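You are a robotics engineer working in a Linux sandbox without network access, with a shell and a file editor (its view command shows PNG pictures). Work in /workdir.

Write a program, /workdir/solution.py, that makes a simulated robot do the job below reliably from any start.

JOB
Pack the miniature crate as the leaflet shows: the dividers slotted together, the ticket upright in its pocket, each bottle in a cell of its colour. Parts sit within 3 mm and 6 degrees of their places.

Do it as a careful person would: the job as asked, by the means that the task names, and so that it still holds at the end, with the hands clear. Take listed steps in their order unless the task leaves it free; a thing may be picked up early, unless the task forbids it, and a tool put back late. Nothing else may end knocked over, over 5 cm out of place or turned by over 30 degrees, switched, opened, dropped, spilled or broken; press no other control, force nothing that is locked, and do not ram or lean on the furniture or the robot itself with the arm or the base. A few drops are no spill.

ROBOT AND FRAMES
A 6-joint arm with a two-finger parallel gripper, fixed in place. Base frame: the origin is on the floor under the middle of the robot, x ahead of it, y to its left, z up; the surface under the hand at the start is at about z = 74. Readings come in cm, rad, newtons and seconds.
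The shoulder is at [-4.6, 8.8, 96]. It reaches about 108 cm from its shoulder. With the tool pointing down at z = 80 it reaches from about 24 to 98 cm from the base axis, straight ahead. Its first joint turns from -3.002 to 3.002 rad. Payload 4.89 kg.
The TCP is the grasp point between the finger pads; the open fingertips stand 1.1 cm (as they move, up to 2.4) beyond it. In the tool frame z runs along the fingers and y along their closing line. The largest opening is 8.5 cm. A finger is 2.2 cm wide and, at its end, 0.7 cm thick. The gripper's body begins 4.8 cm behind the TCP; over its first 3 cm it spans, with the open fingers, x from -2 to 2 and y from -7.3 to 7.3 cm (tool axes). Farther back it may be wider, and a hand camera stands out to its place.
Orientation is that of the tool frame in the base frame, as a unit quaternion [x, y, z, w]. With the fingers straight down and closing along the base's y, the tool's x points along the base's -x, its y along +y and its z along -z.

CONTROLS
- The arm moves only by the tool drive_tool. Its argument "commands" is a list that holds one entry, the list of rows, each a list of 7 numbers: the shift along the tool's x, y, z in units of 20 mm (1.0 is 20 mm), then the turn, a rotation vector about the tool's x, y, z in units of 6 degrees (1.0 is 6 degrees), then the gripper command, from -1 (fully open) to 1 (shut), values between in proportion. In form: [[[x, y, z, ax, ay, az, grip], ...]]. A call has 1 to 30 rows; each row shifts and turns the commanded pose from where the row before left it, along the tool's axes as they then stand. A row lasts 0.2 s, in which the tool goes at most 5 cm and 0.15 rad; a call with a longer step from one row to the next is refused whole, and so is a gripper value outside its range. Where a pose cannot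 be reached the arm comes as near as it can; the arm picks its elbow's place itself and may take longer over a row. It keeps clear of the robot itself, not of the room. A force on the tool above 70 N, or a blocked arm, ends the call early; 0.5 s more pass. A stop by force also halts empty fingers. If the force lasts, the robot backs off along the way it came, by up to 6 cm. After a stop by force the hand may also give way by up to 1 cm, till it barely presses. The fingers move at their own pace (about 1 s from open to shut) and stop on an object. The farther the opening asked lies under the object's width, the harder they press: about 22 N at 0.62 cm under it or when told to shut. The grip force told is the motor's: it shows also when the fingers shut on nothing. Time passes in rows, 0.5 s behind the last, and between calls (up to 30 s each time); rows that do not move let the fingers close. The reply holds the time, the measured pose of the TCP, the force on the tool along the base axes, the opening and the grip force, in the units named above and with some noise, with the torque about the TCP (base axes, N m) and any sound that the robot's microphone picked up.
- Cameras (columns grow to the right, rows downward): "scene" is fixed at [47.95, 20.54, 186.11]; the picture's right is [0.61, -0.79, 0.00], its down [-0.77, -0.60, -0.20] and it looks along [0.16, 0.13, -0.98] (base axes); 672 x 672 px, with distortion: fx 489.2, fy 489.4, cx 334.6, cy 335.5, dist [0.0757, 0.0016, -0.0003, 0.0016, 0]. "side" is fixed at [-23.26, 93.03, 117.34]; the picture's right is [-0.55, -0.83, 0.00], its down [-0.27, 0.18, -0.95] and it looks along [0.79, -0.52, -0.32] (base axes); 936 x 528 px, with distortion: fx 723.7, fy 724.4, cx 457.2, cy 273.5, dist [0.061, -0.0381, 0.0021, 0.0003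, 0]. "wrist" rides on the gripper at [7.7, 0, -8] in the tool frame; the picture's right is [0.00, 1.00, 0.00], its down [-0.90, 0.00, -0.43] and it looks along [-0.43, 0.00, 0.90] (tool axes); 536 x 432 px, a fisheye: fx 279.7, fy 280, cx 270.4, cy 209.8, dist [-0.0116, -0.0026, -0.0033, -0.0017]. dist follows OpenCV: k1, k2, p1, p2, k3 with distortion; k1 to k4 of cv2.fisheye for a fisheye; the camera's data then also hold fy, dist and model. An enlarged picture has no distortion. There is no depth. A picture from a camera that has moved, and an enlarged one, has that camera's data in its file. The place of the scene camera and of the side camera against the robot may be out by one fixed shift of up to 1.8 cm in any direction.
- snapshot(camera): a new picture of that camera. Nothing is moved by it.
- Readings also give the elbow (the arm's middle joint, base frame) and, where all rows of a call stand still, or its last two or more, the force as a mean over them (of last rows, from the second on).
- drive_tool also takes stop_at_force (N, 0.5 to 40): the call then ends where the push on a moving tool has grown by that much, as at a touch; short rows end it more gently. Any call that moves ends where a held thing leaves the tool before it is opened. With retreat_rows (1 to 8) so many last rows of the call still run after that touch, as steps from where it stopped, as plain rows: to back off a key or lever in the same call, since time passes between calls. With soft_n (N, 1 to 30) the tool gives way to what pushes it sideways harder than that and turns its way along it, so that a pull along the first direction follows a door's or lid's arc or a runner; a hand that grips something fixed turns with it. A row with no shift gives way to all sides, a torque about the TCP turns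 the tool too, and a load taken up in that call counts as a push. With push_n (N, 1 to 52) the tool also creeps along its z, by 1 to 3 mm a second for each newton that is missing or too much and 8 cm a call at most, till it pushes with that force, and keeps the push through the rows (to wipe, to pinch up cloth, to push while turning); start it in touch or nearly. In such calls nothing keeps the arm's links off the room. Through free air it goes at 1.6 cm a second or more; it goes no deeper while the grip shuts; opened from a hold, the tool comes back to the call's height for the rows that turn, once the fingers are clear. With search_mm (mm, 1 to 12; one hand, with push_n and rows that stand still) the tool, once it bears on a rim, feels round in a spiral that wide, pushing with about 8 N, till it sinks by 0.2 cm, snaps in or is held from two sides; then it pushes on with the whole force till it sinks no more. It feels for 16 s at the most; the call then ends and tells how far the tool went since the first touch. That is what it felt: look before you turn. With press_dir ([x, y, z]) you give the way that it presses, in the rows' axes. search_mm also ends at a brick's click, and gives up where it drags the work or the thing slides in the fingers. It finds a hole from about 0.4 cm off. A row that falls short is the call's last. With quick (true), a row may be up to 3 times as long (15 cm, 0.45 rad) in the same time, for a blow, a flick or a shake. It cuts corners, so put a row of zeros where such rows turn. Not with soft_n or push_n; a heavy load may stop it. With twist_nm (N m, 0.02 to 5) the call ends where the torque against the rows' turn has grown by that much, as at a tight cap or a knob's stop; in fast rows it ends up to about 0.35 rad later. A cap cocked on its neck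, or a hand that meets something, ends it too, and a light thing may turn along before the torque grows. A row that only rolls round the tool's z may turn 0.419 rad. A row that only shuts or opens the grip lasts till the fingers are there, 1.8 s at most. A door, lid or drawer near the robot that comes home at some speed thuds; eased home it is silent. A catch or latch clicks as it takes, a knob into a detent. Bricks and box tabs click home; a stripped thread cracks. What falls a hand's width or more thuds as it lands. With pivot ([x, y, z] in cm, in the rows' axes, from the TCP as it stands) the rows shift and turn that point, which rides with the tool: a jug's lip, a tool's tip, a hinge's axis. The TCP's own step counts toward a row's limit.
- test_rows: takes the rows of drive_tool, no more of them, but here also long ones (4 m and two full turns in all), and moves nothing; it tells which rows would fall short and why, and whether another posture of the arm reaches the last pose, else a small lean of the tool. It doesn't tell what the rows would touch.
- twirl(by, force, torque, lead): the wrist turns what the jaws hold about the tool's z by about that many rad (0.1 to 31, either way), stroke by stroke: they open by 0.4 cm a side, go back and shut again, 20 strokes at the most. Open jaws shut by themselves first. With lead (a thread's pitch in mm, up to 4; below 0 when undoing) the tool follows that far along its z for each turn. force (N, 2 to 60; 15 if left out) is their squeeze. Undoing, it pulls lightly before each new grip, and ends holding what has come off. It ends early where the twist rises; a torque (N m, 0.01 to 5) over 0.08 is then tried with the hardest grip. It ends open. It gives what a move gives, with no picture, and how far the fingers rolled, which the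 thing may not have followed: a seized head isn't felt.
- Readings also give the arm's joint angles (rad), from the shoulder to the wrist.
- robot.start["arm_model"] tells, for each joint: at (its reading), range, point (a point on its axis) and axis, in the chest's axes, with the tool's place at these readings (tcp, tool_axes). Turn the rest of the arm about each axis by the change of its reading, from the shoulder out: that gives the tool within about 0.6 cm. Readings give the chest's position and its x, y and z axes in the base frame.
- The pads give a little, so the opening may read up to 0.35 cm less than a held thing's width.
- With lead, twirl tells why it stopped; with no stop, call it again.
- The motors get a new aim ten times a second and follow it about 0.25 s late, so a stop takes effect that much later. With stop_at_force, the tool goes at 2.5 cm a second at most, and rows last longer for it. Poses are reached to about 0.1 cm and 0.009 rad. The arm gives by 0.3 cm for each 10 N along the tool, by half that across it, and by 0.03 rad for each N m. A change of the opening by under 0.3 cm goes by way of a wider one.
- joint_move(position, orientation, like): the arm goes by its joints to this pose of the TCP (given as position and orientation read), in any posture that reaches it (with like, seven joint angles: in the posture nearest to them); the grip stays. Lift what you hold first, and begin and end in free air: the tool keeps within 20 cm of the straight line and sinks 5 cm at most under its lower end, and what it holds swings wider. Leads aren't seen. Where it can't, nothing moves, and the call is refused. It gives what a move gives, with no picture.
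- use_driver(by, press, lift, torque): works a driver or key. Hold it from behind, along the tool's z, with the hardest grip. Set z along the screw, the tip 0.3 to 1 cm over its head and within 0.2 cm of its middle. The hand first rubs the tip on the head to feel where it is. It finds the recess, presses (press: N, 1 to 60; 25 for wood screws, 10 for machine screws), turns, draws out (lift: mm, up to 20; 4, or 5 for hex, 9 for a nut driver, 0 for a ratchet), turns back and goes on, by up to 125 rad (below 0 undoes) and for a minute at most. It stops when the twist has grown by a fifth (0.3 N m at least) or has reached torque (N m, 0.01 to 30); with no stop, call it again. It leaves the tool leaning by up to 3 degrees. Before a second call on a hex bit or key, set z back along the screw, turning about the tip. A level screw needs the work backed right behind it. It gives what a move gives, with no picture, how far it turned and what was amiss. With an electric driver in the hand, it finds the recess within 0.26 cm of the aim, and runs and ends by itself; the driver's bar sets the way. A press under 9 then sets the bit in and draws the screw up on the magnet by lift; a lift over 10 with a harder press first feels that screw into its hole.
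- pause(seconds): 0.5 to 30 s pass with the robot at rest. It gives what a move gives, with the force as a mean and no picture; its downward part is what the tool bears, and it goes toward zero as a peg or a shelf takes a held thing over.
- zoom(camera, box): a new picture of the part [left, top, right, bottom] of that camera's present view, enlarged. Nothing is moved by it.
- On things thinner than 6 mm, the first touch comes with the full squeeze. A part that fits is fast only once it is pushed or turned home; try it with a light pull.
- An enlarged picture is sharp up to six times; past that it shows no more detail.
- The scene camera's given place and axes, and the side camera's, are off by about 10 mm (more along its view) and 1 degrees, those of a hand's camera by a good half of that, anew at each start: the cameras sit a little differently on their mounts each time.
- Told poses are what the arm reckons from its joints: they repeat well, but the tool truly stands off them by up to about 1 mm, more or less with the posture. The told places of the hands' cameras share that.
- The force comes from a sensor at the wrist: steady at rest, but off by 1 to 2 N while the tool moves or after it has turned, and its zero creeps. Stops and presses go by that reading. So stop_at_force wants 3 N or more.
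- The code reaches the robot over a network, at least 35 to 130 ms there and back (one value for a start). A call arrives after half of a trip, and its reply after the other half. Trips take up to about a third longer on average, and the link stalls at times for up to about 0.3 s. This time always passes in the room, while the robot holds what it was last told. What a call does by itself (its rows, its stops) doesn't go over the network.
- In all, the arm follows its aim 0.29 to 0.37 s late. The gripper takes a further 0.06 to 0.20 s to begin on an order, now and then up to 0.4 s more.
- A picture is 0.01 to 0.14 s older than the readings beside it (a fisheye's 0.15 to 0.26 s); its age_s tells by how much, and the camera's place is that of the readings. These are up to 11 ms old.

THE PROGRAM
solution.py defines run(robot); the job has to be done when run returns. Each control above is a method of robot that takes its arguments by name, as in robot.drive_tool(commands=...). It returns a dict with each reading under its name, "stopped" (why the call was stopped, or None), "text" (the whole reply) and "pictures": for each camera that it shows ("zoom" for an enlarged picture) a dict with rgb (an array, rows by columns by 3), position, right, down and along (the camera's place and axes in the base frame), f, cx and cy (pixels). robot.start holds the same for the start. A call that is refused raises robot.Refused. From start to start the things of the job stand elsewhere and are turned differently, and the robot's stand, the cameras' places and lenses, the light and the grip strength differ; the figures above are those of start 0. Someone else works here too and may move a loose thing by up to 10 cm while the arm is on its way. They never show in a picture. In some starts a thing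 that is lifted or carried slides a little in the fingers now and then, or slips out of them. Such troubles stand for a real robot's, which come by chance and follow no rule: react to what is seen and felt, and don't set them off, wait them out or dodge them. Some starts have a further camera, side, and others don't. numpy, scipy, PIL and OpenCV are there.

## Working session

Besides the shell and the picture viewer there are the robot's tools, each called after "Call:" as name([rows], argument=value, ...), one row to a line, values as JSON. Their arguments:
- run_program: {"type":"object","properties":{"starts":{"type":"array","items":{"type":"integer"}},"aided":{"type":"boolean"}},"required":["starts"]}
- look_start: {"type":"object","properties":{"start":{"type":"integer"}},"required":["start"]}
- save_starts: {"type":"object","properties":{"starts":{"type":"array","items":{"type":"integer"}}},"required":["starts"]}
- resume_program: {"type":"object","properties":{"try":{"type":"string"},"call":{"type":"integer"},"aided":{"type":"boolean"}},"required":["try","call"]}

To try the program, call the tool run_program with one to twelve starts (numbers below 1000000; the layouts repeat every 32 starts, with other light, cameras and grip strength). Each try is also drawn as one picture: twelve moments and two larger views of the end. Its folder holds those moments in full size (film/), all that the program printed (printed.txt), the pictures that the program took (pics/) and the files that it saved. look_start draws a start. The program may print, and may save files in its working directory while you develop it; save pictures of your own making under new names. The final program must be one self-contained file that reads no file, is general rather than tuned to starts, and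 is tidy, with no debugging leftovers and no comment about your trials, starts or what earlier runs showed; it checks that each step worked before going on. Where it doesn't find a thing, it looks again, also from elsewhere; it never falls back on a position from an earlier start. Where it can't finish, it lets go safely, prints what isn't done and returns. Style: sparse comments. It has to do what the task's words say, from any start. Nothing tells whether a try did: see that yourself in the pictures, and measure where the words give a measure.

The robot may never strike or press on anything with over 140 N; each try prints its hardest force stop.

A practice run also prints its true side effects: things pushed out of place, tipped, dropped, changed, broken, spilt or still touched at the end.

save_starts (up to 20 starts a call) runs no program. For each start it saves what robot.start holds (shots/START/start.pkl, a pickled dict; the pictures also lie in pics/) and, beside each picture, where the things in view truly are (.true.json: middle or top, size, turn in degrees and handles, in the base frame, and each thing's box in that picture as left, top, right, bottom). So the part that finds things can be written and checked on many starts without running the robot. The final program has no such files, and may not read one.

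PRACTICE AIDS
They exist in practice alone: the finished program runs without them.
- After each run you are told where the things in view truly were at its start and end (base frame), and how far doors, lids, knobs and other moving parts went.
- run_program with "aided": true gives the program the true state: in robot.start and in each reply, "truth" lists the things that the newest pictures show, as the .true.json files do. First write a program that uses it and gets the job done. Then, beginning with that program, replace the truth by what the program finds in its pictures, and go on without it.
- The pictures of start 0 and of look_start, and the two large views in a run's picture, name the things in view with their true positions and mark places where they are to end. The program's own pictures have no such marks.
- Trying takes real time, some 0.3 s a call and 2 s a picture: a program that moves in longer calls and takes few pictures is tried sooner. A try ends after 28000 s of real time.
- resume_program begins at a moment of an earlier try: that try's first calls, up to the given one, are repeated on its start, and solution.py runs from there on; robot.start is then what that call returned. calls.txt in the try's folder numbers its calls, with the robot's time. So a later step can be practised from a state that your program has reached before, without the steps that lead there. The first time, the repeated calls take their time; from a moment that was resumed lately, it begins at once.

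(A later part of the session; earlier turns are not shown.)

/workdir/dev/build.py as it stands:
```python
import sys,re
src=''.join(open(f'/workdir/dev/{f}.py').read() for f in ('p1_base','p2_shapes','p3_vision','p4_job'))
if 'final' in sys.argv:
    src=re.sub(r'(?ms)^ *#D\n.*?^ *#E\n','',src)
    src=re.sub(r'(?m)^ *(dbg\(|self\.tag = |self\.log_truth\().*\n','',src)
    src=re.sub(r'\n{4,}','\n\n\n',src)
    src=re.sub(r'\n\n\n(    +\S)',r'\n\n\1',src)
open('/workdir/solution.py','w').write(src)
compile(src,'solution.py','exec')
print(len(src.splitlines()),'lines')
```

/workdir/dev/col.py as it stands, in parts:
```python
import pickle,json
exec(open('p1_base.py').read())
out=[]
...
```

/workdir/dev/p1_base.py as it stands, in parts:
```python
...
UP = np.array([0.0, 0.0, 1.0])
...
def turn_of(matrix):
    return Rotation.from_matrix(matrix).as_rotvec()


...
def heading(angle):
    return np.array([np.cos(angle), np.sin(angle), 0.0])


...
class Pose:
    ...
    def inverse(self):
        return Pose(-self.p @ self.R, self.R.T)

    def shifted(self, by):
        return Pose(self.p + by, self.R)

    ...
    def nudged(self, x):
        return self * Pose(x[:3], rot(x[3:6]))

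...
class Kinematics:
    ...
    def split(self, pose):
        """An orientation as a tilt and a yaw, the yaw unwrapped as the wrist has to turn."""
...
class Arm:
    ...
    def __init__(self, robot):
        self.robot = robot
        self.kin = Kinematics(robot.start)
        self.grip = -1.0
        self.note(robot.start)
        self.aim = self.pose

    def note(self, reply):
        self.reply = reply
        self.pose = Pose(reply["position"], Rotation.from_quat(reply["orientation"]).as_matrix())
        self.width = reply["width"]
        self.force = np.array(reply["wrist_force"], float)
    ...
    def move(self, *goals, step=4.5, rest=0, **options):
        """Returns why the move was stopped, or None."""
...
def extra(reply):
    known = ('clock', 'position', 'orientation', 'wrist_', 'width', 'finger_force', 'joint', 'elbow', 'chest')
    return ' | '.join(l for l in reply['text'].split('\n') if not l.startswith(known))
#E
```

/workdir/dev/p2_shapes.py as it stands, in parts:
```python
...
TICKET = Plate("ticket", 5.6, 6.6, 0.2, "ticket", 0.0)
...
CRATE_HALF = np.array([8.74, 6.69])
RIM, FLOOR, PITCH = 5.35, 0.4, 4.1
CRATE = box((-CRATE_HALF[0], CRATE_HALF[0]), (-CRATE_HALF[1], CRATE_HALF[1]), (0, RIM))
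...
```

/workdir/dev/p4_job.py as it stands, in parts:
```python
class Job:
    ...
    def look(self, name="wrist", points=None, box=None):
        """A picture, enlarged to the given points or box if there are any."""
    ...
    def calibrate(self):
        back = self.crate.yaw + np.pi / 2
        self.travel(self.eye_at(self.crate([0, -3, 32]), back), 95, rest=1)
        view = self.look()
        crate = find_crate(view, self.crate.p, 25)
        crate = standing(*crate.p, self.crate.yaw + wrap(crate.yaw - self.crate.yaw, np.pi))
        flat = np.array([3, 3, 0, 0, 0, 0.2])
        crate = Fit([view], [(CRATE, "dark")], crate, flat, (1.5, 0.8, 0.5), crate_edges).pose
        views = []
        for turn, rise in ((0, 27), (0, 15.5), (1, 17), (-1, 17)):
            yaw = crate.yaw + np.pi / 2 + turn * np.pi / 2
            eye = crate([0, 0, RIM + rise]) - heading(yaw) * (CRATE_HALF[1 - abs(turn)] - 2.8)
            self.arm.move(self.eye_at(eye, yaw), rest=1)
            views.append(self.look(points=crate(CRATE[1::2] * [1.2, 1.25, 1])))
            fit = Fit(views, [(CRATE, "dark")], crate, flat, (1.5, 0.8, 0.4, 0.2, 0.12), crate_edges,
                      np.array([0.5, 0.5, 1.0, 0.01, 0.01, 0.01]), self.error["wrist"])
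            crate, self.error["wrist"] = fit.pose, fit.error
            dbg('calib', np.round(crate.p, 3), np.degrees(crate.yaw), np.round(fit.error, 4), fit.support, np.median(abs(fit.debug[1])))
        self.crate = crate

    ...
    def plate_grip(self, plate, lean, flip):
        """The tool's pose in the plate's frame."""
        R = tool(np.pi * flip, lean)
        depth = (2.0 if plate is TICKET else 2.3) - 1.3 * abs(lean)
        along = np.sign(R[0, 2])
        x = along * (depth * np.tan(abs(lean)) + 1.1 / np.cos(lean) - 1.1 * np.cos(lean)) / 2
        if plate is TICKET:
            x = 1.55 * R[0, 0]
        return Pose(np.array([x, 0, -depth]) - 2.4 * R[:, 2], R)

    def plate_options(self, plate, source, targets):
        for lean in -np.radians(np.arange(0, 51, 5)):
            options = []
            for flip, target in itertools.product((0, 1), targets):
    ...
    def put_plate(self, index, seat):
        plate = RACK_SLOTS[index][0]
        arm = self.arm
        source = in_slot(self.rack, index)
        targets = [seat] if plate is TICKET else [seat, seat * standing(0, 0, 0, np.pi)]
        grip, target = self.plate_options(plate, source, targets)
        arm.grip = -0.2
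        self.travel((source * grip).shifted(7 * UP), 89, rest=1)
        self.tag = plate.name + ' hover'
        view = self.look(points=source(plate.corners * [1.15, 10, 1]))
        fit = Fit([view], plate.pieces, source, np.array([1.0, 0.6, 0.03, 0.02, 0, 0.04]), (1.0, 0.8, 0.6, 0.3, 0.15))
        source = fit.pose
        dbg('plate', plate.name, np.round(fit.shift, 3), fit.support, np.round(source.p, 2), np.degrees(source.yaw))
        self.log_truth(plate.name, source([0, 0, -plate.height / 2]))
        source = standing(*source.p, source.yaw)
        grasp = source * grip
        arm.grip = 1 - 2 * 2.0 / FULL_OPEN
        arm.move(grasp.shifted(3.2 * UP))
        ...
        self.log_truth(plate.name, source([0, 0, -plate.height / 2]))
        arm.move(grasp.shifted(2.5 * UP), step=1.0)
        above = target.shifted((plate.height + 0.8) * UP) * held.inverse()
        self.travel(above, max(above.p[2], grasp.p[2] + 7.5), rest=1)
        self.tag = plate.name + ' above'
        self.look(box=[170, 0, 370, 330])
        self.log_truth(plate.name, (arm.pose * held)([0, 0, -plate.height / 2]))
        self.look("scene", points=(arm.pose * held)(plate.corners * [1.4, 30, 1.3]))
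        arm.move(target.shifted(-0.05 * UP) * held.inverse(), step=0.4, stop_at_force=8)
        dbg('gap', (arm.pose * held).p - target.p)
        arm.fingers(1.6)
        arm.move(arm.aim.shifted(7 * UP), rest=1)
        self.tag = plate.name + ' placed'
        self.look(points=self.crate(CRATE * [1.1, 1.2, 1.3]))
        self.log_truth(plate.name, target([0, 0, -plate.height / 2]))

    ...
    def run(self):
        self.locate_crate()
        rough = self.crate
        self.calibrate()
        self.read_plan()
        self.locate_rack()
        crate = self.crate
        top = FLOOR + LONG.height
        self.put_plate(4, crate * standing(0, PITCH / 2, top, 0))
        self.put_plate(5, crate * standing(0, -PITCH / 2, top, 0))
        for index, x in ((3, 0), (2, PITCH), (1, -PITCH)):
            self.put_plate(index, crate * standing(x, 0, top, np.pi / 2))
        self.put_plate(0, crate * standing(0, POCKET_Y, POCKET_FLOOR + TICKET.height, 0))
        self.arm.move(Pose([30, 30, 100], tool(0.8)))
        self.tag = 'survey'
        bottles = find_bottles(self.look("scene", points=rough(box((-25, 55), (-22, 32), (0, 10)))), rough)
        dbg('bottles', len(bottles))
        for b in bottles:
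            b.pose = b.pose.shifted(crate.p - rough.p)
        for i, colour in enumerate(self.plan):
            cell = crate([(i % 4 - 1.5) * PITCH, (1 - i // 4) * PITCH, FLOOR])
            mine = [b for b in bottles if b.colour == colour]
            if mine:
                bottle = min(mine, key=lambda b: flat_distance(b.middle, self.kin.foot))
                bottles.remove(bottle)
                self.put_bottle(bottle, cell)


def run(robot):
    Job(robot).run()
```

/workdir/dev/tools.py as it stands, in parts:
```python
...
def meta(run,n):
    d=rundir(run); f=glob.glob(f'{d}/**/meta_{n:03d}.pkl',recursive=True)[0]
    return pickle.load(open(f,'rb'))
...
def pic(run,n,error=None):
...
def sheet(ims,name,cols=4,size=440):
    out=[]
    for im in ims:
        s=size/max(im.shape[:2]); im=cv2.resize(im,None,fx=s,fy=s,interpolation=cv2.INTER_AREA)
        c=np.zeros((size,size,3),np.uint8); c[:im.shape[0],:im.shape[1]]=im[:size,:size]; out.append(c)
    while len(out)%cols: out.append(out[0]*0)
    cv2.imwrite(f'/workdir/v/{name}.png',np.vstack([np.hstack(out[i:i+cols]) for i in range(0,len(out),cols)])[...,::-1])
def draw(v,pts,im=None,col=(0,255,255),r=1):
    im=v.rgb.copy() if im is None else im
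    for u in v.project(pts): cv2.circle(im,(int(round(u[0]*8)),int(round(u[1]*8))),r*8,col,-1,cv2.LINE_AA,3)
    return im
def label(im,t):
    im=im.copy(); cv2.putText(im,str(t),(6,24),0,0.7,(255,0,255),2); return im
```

View /workdir/runs/007_start1/film.png

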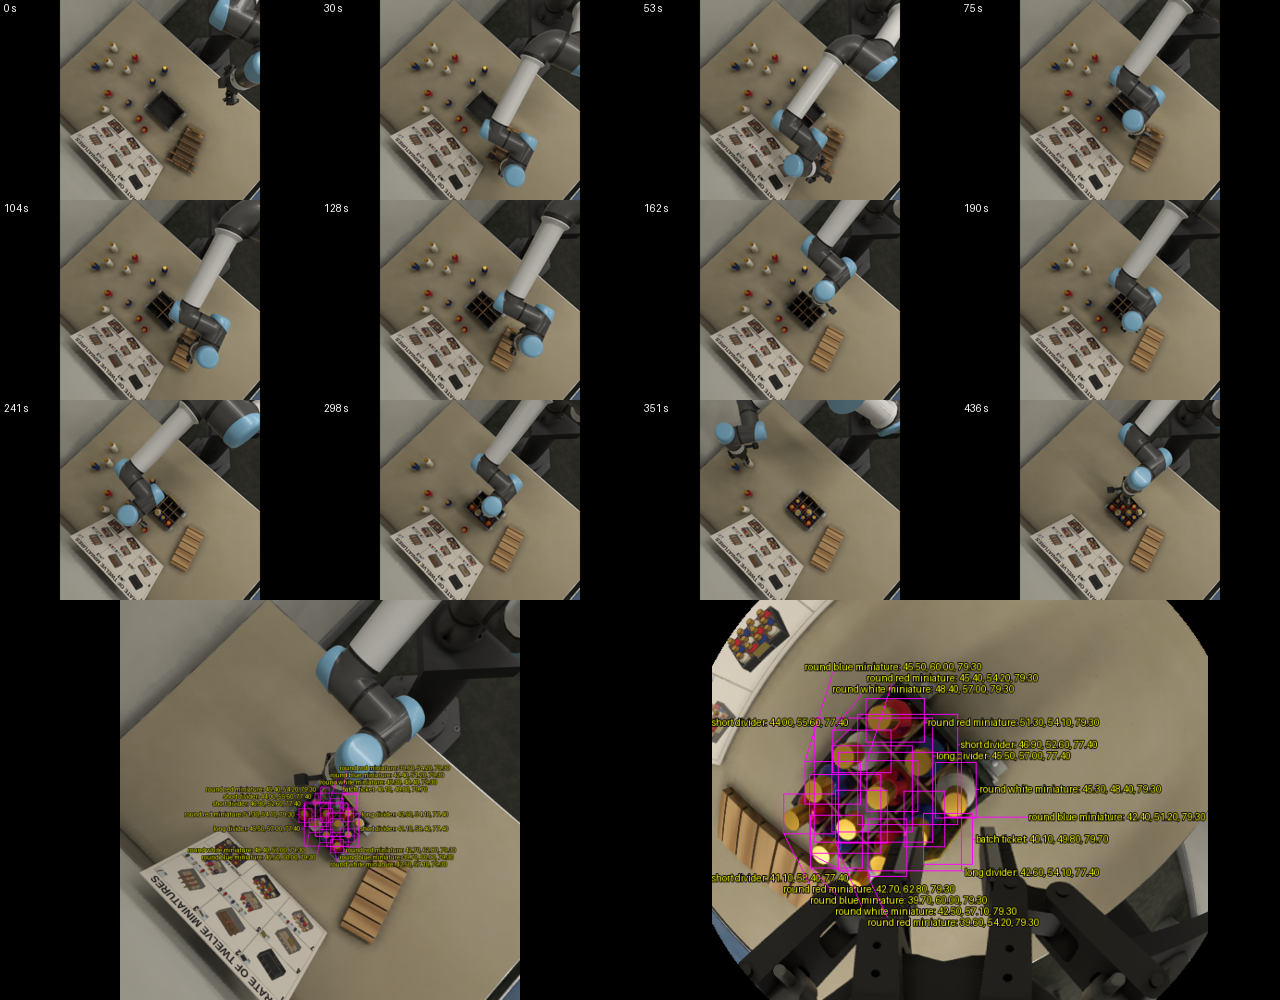

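View /workdir/start0/pics/000_scene.png

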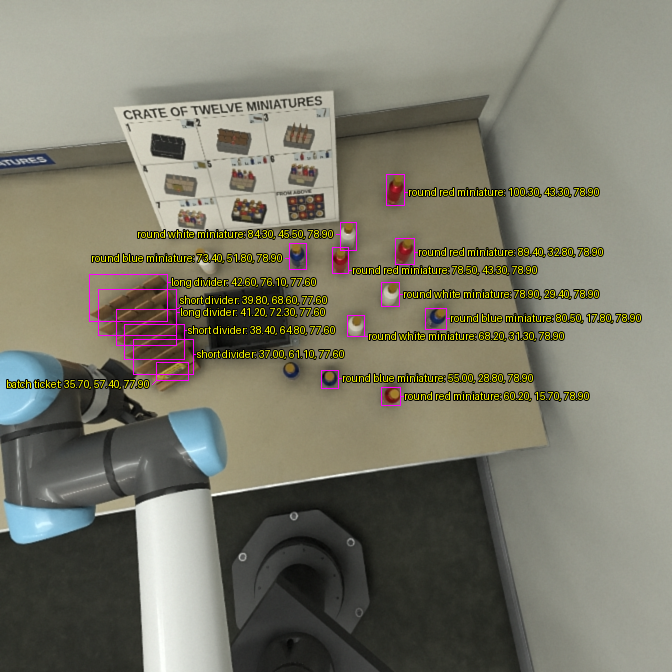

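```bash
cd /workdir/runs/007_start1; cut -c1-330 printed.txt | sed -n 130,175p; cat /workdir/shots/1/pics/000_wrist.true.json | head -c 900
```

```text
  pic 34 wrist ticket hover t None
plate ticket [ 0.231  0.285 -0.    -0.013  0.    -0.021] 0.9418604651162791 [27.79 67.97 81.2 ] -30.088711347569205
    truth batch ticket [27.3, 68.3, 77.9] off [-0.46  0.36  0.  ] yaw -30.0 tilt 0 [5.6, 0.2, 6.6]
move [26.44 68.75 84.8 ] miss [-0.09  0.13 -0.11] [ 0.004 -0.001  0.003] F [1.1 1.4 0.1] w 2.0 0.0 t 152.9   
move [26.44 68.75 81.6 ] miss [-0.08  0.14 -0.15] [0.006 0.    0.003] F [ 0.3  0.  -0.3] w 2.0 0.0 t 155.4  {'stop_at_force': 6} 
fingers 0 -> 0.16 25.7 F [-0.3 -0.3 -0.4] t 156.9  mean force: [-0.04, 0.11, -0.29]
  pic 35 wrist ticket gripped t None
    truth batch ticket [27.3, 68.3, 77.9] off [-0.49  0.33  0.  ] yaw -30.0 tilt 0 [5.6, 0.2, 6.6]
move [26.44 68.75 84.1 ] miss [-0.09  0.14 -0.13] [ 0.004 -0.001  0.003] F [ 0.4 -0.1 -1.4] w 0.16 26.0 t 158.8   
move [38.25 51.88 89.45] miss [-0.17  0.07 -0.11] [-0.001  0.002  0.002] F [-0.2  0.2 -0.9] w 0.16 25.6 t 161.5   
  pic 36 wrist ticket above t None
    truth batch ticket [38.9, 51.1, 85.8] off [-0.32  0.4   0.01] yaw -46.0 tilt 0 [5.6, 0.2, 6.6]
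  pic 37 scene ticket above t None
move [38.25 51.88 82.  ] miss [-0.12  0.08  4.23] [-0.001  0.002  0.002] F [ 0.6 -0.2  1.2] w 0.16 26.4 t 164.7 stopped in row 11: the force on the tool changed by as much as was asked; the commanded pose now lies on the row's line, as far along as the tool got {'stop_at_force': 8} stopped in row 11: the force on the tool change
gap [-0.12695646  0.07901283  4.17654603]
fingers 1.6 -> 1.59 0.0 F [ 0.3 -0.5  0.6] t 165.8  mean force: [0.48, -0.31, 0.7]
move [38.25 51.88 93.23] miss [-0.18  0.03  0.02] [-0.003  0.003  0.002] F [ 0.5  0.  -0.4] w 1.59 0.2 t 167.1   
  pic 38 wrist ticket placed t None
    truth batch ticket [40.1, 49.8, 79.7] off [ 0.7  -0.83  1.2 ] yaw -44.0 tilt 49 [5.6, 0.2, 6.6]
move [ 30.  30. 100.] miss [-0.27  0.08 -0.03] [ 0.    -0.006  0.008] F [ 0.1 -1.8  0.6] w 1.59 0.0 t 170.8   
  pic 39 scene survey t None
bottles 12
bottle red [60.9 24.5 74. ] lean -0.0
move [60.93 24.5  91.1 ] miss [-0.3  -0.07 -0.03] [-0.002 -0.002  0.008] F [-1.  -1.4  0.4] w 5.59 0.1 t 174.4   
  pic 40 wrist bottle hover t None
fit 0.958826 [-0.1  -0.04  0.    0.    0.    0.  ] 0.9038461538461539
    truth round red miniature [61.2, 24.6, 78.9] off [-0.05  0.02  0.  ] yaw 166.0 tilt 0 [3.5, 3.5, 9.8]
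move [61.25 24.58 87.1 ] miss [-0.29 -0.04 -0.01] [-0.002 -0.002  0.008] F [ 0.1 -1.3  0.8] w 3.81 0.0 t 176.2   
move [61.25 24.58 84.1 ] miss [-0.29 -0.02  0.03] [-0.002 -0.002  0.008] F [-0.3  0.2  0.4] w 3.81 0.0 t 178.5  {'stop_at_force': 6} 
fingers 0 -> 1.92 32.9 F [-0.1  0.1  0.7] t 179.8  mean force: [-0.32, 0.24, 0.65]
  pic 41 wrist bottle gripped t None
move [42.61 62.58 94.84] miss [-0.11  0.03 -0.01] [-0.     0.002  0.006] F [-0.5 -0.5 -0.8] w 1.92 32.8 t 184.5   
  pic 42 wrist bottle above t None
    truth round red miniature [42.7, 62.8, 89.6] off [-0.06  0.07  0.01] yaw -174.0 tilt 0 [3.5, 3.5, 9.8]
move [42.61 62.58 91.54] miss [-0.09  0.04  0.02] [-0.     0.002  0.006] F [-0.3 -0.5 -0.1] w 1.92 32.5 t 186.3   
move [42.61 62.58 84.49] miss [-0.08  0.07  0.06] [-0.     0.002  0.006] F [ 0.5 -0.7  1.4] w 1.92 32.8 t 190.4  {'stop_at_force': 6} 
gap [-0.09656116  0.05861293  0.00953422]
fingers 2.9 -> 2.92 0.0 F [-0.1  0.7 -0.9] t 191.8  mean force: [0.22, 0.17, -0.18]
move [42.61 62.58 92.49] miss [-0.08  0.07 -0.01] [ 0.    -0.     0.006] F [ 0.1 -0.1 -1. ] w 2.92 0.1 t 193.1   
  pic 43 wrist bottle placed t None
    truth round red miniature [42.7, 62.8, 79.3] off [-0.18  0.1  -0.  ] yaw -174.0 tilt 0 [3.5, 3.5, 9.8]
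bottle blue [43.8 32.7 74. ] lean -0.0
move [43.76 32.7  91.1 ] miss [-0.21  0.01 -0.03] [-0.001  0.002  0.003] F [ 0.7  0.3 -0.3] w 5.51 0.1 t 196.2   
  pic 44 wrist bottle hover t None
fit 0.68507177 [-0.05 -0.04  0.    0.    0.    0.  ] 0.7692307692307693
    truth round blue miniature [44.0, 32.7, 78.9] off [-0.12  0.09  0.  ] yaw 155.0 tilt 0 [3.5, 3.5, 9.8]
{"time_s": 0.0, "things": [{"name": "long divider", "centre": [35.0, 82.0, 77.6], "size": [16.8, 0.3, 6.0], "yaw": -29.0, "tilt": 0, "foot_top_z": [74.6, 80.6], "box": [409, 186, 477, 274]}, {"name": "long divider", "centre": [36.9, 85.5, 77.6], "size": [16.8, 0.3, 6.0], "yaw": -29.0, "tilt": 0, "foot_top_z": [74.6, 80.6], "box": [426, 200, 487, 280]}, {"name": "short divider", "centre": [29.2, 71.5, 77.6], "size": [12.7, 0.3, 6.0], "yaw": -29.0, "tilt": 0, "foot_top_z": [74.6, 80.6], "box": [373, 161, 432, 240]}, {"name": "short divider", "centre": [31.2, 75.0, 77.6], "size": [12.7, 0.3, 6.0], "yaw": -29.0, "tilt": 0, "foot_top_z": [74.6, 80.6], "box": [391, 175, 446, 249]}, {"name": "short divider", "centre": [33.1, 78.5, 77.6], "size": [12.7, 0.3, 6.0], "yaw": -29.0, "tilt": 0, "foot_top_z": [74.6, 80.6], "box": [406, 187, 459, 258]}, {"name": "batch ticket", "centre": [27.3, 68.1, 77
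```

```bash
cd /workdir/dev; cat > t4.py <<'E'
from tools import *
ims=[]
for n in (2,3,4,5,8,34,35,36,37,38,40,41):
    v=pic(7,n); im=v.rgb.copy()
    if n<6:
        v=pic(7,n,meta(7,6)['error']); c=Pose(*meta(7,6)['crate']); im=draw(v,c(CRATE[1::2]),r=3)
    ims.append(label(im,n))
sheet(ims,'a',4,480)
E
python3 t4.py
```

```text
(no output)
```

View /workdir/v/a.png

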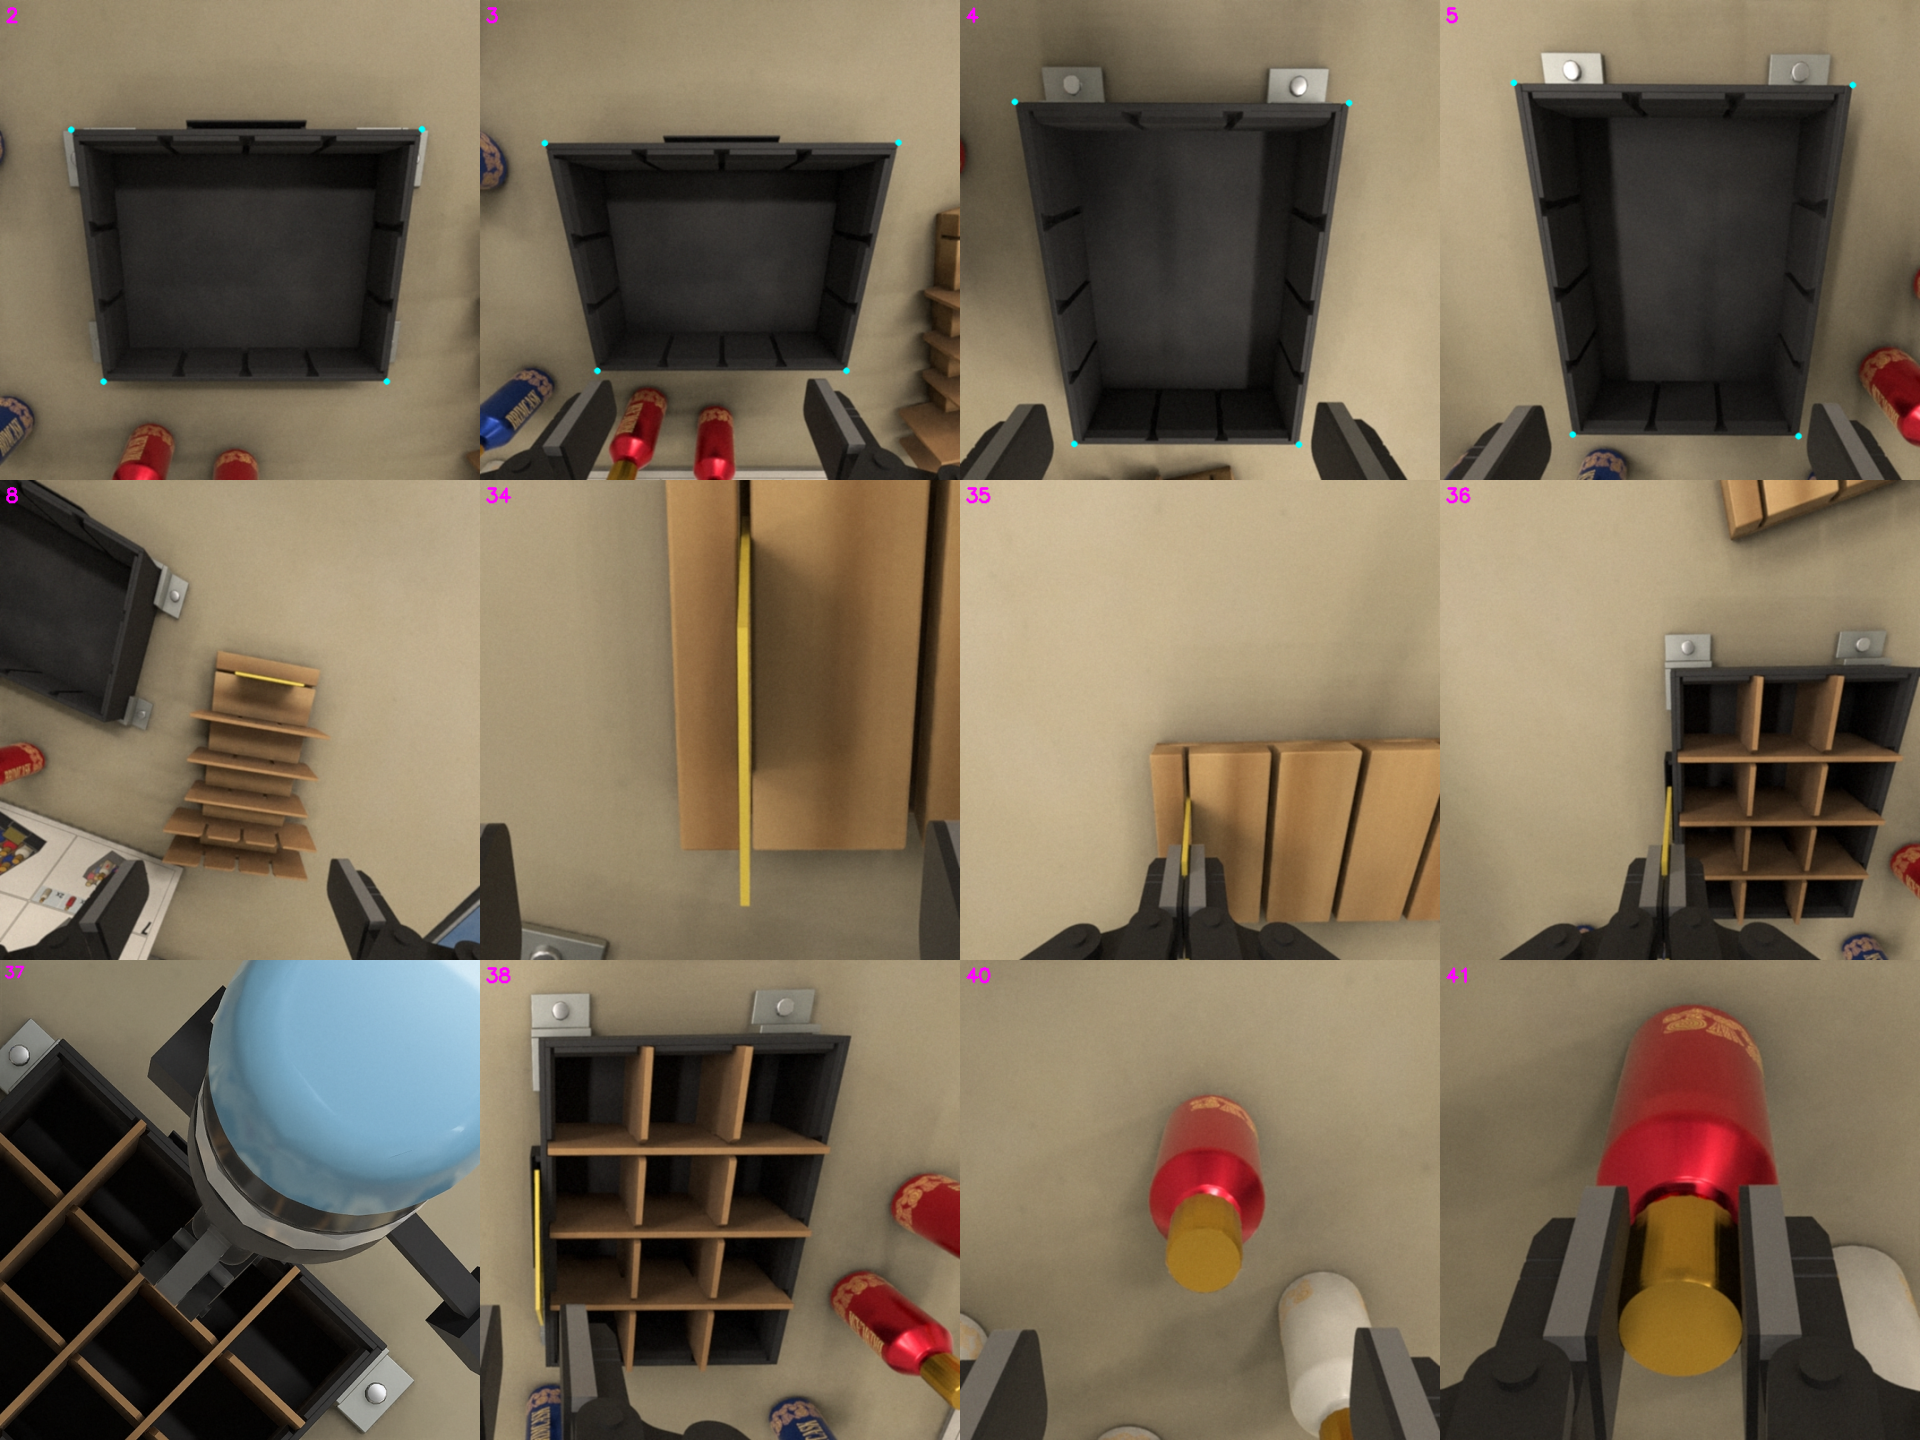

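```bash
cd /workdir/dev; python3 - <<'E'
s=open('p1_base.py').read()
s=s.replace('''                self.aim = self.pose
                return stopped or "fell short"
        return None
''','''                self.aim = self.pose
                return stopped or "fell short"
        if not options:
            self.aim = self.aim.nudged(np.r_[0.8 * miss.p, 0.5 * turn_of(miss.R)])
        return None
''')
s=s.replace('''    return ' | '.join(l for l in reply['text'].split('\\n') if not l.startswith(known))''','''    out = ' | '.join(l for l in reply['text'].split('\\n') if not l.startswith(known))
    things = reply.get('truth')
    things = things.get('things') if isinstance(things, dict) else things
    if things and reply['finger_force'] > 5:
        t = min(things, key=lambda t: np.linalg.norm(np.array(t['centre']) - reply['position']))
        R = Rotation.from_quat(reply['orientation']).as_matrix()
        out += ' HELD %s %s tilt %s z %s' % (t['name'], np.round((np.array(t['centre']) - reply['position']) @ R, 2), t['tilt'], t['foot_top_z'])
    return out''')
open('p1_base.py','w').write(s)
s=open('p4_job.py').read()
s=s.replace('''        for turn, rise in ((0, 27), (0, 15.5), (1, 17), (-1, 17)):
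            yaw = crate.yaw + np.pi / 2 + turn * np.pi / 2
            eye = crate([0, 0, RIM + rise]) - heading(yaw) * (CRATE_HALF[1 - abs(turn)] - 2.8)''','''        for turn, rise, aside in ((0, 27, 0), (0, 18, -7), (0, 18, 7), (1, 17, 0), (-1, 17, 0)):
            yaw = crate.yaw + np.pi / 2 + turn * np.pi / 2
            eye = crate([aside, 0, RIM + rise]) - heading(yaw) * (CRATE_HALF[1 - abs(turn)] - 2.8)''')
s=s.replace('''        arm.move(target.shifted(-0.05 * UP) * held.inverse(), step=0.4, stop_at_force=8)
''','''        if plate is TICKET:
            arm.move(target * Pose([0, -0.3, 4.6]) * held.inverse())
            arm.move(target * Pose([0, -0.3, 3.6]) * held.inverse(), target * Pose([0, -0.05, 2.8]) * held.inverse(), step=0.4, stop_at_force=4)
            self.tag = 'ticket low'
            self.look(box=[170, 0, 370, 330])
        arm.move(target.shifted(-0.05 * UP) * held.inverse(), step=0.4, stop_at_force=6)
''')
s=s.replace("view = self.look(points=source(plate.corners * [1.15, 10, 1]))","view = self.look(points=source(plate.corners * [1 + 3.5 / plate.length, 15, 1]))")
s=s.replace('''def run(robot):
    Job(robot).run()''','''def run(robot):
    try:
        Job(robot).run()
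    except Exception:
        import traceback
        print(traceback.format_exc())''')
s=s.replace('''            if mine:
                bottle''','''            if mine and i < 12:
                bottle''')
open('p4_job.py','w').write(s)
E
python3 build.py
```

```text
973 lines
```

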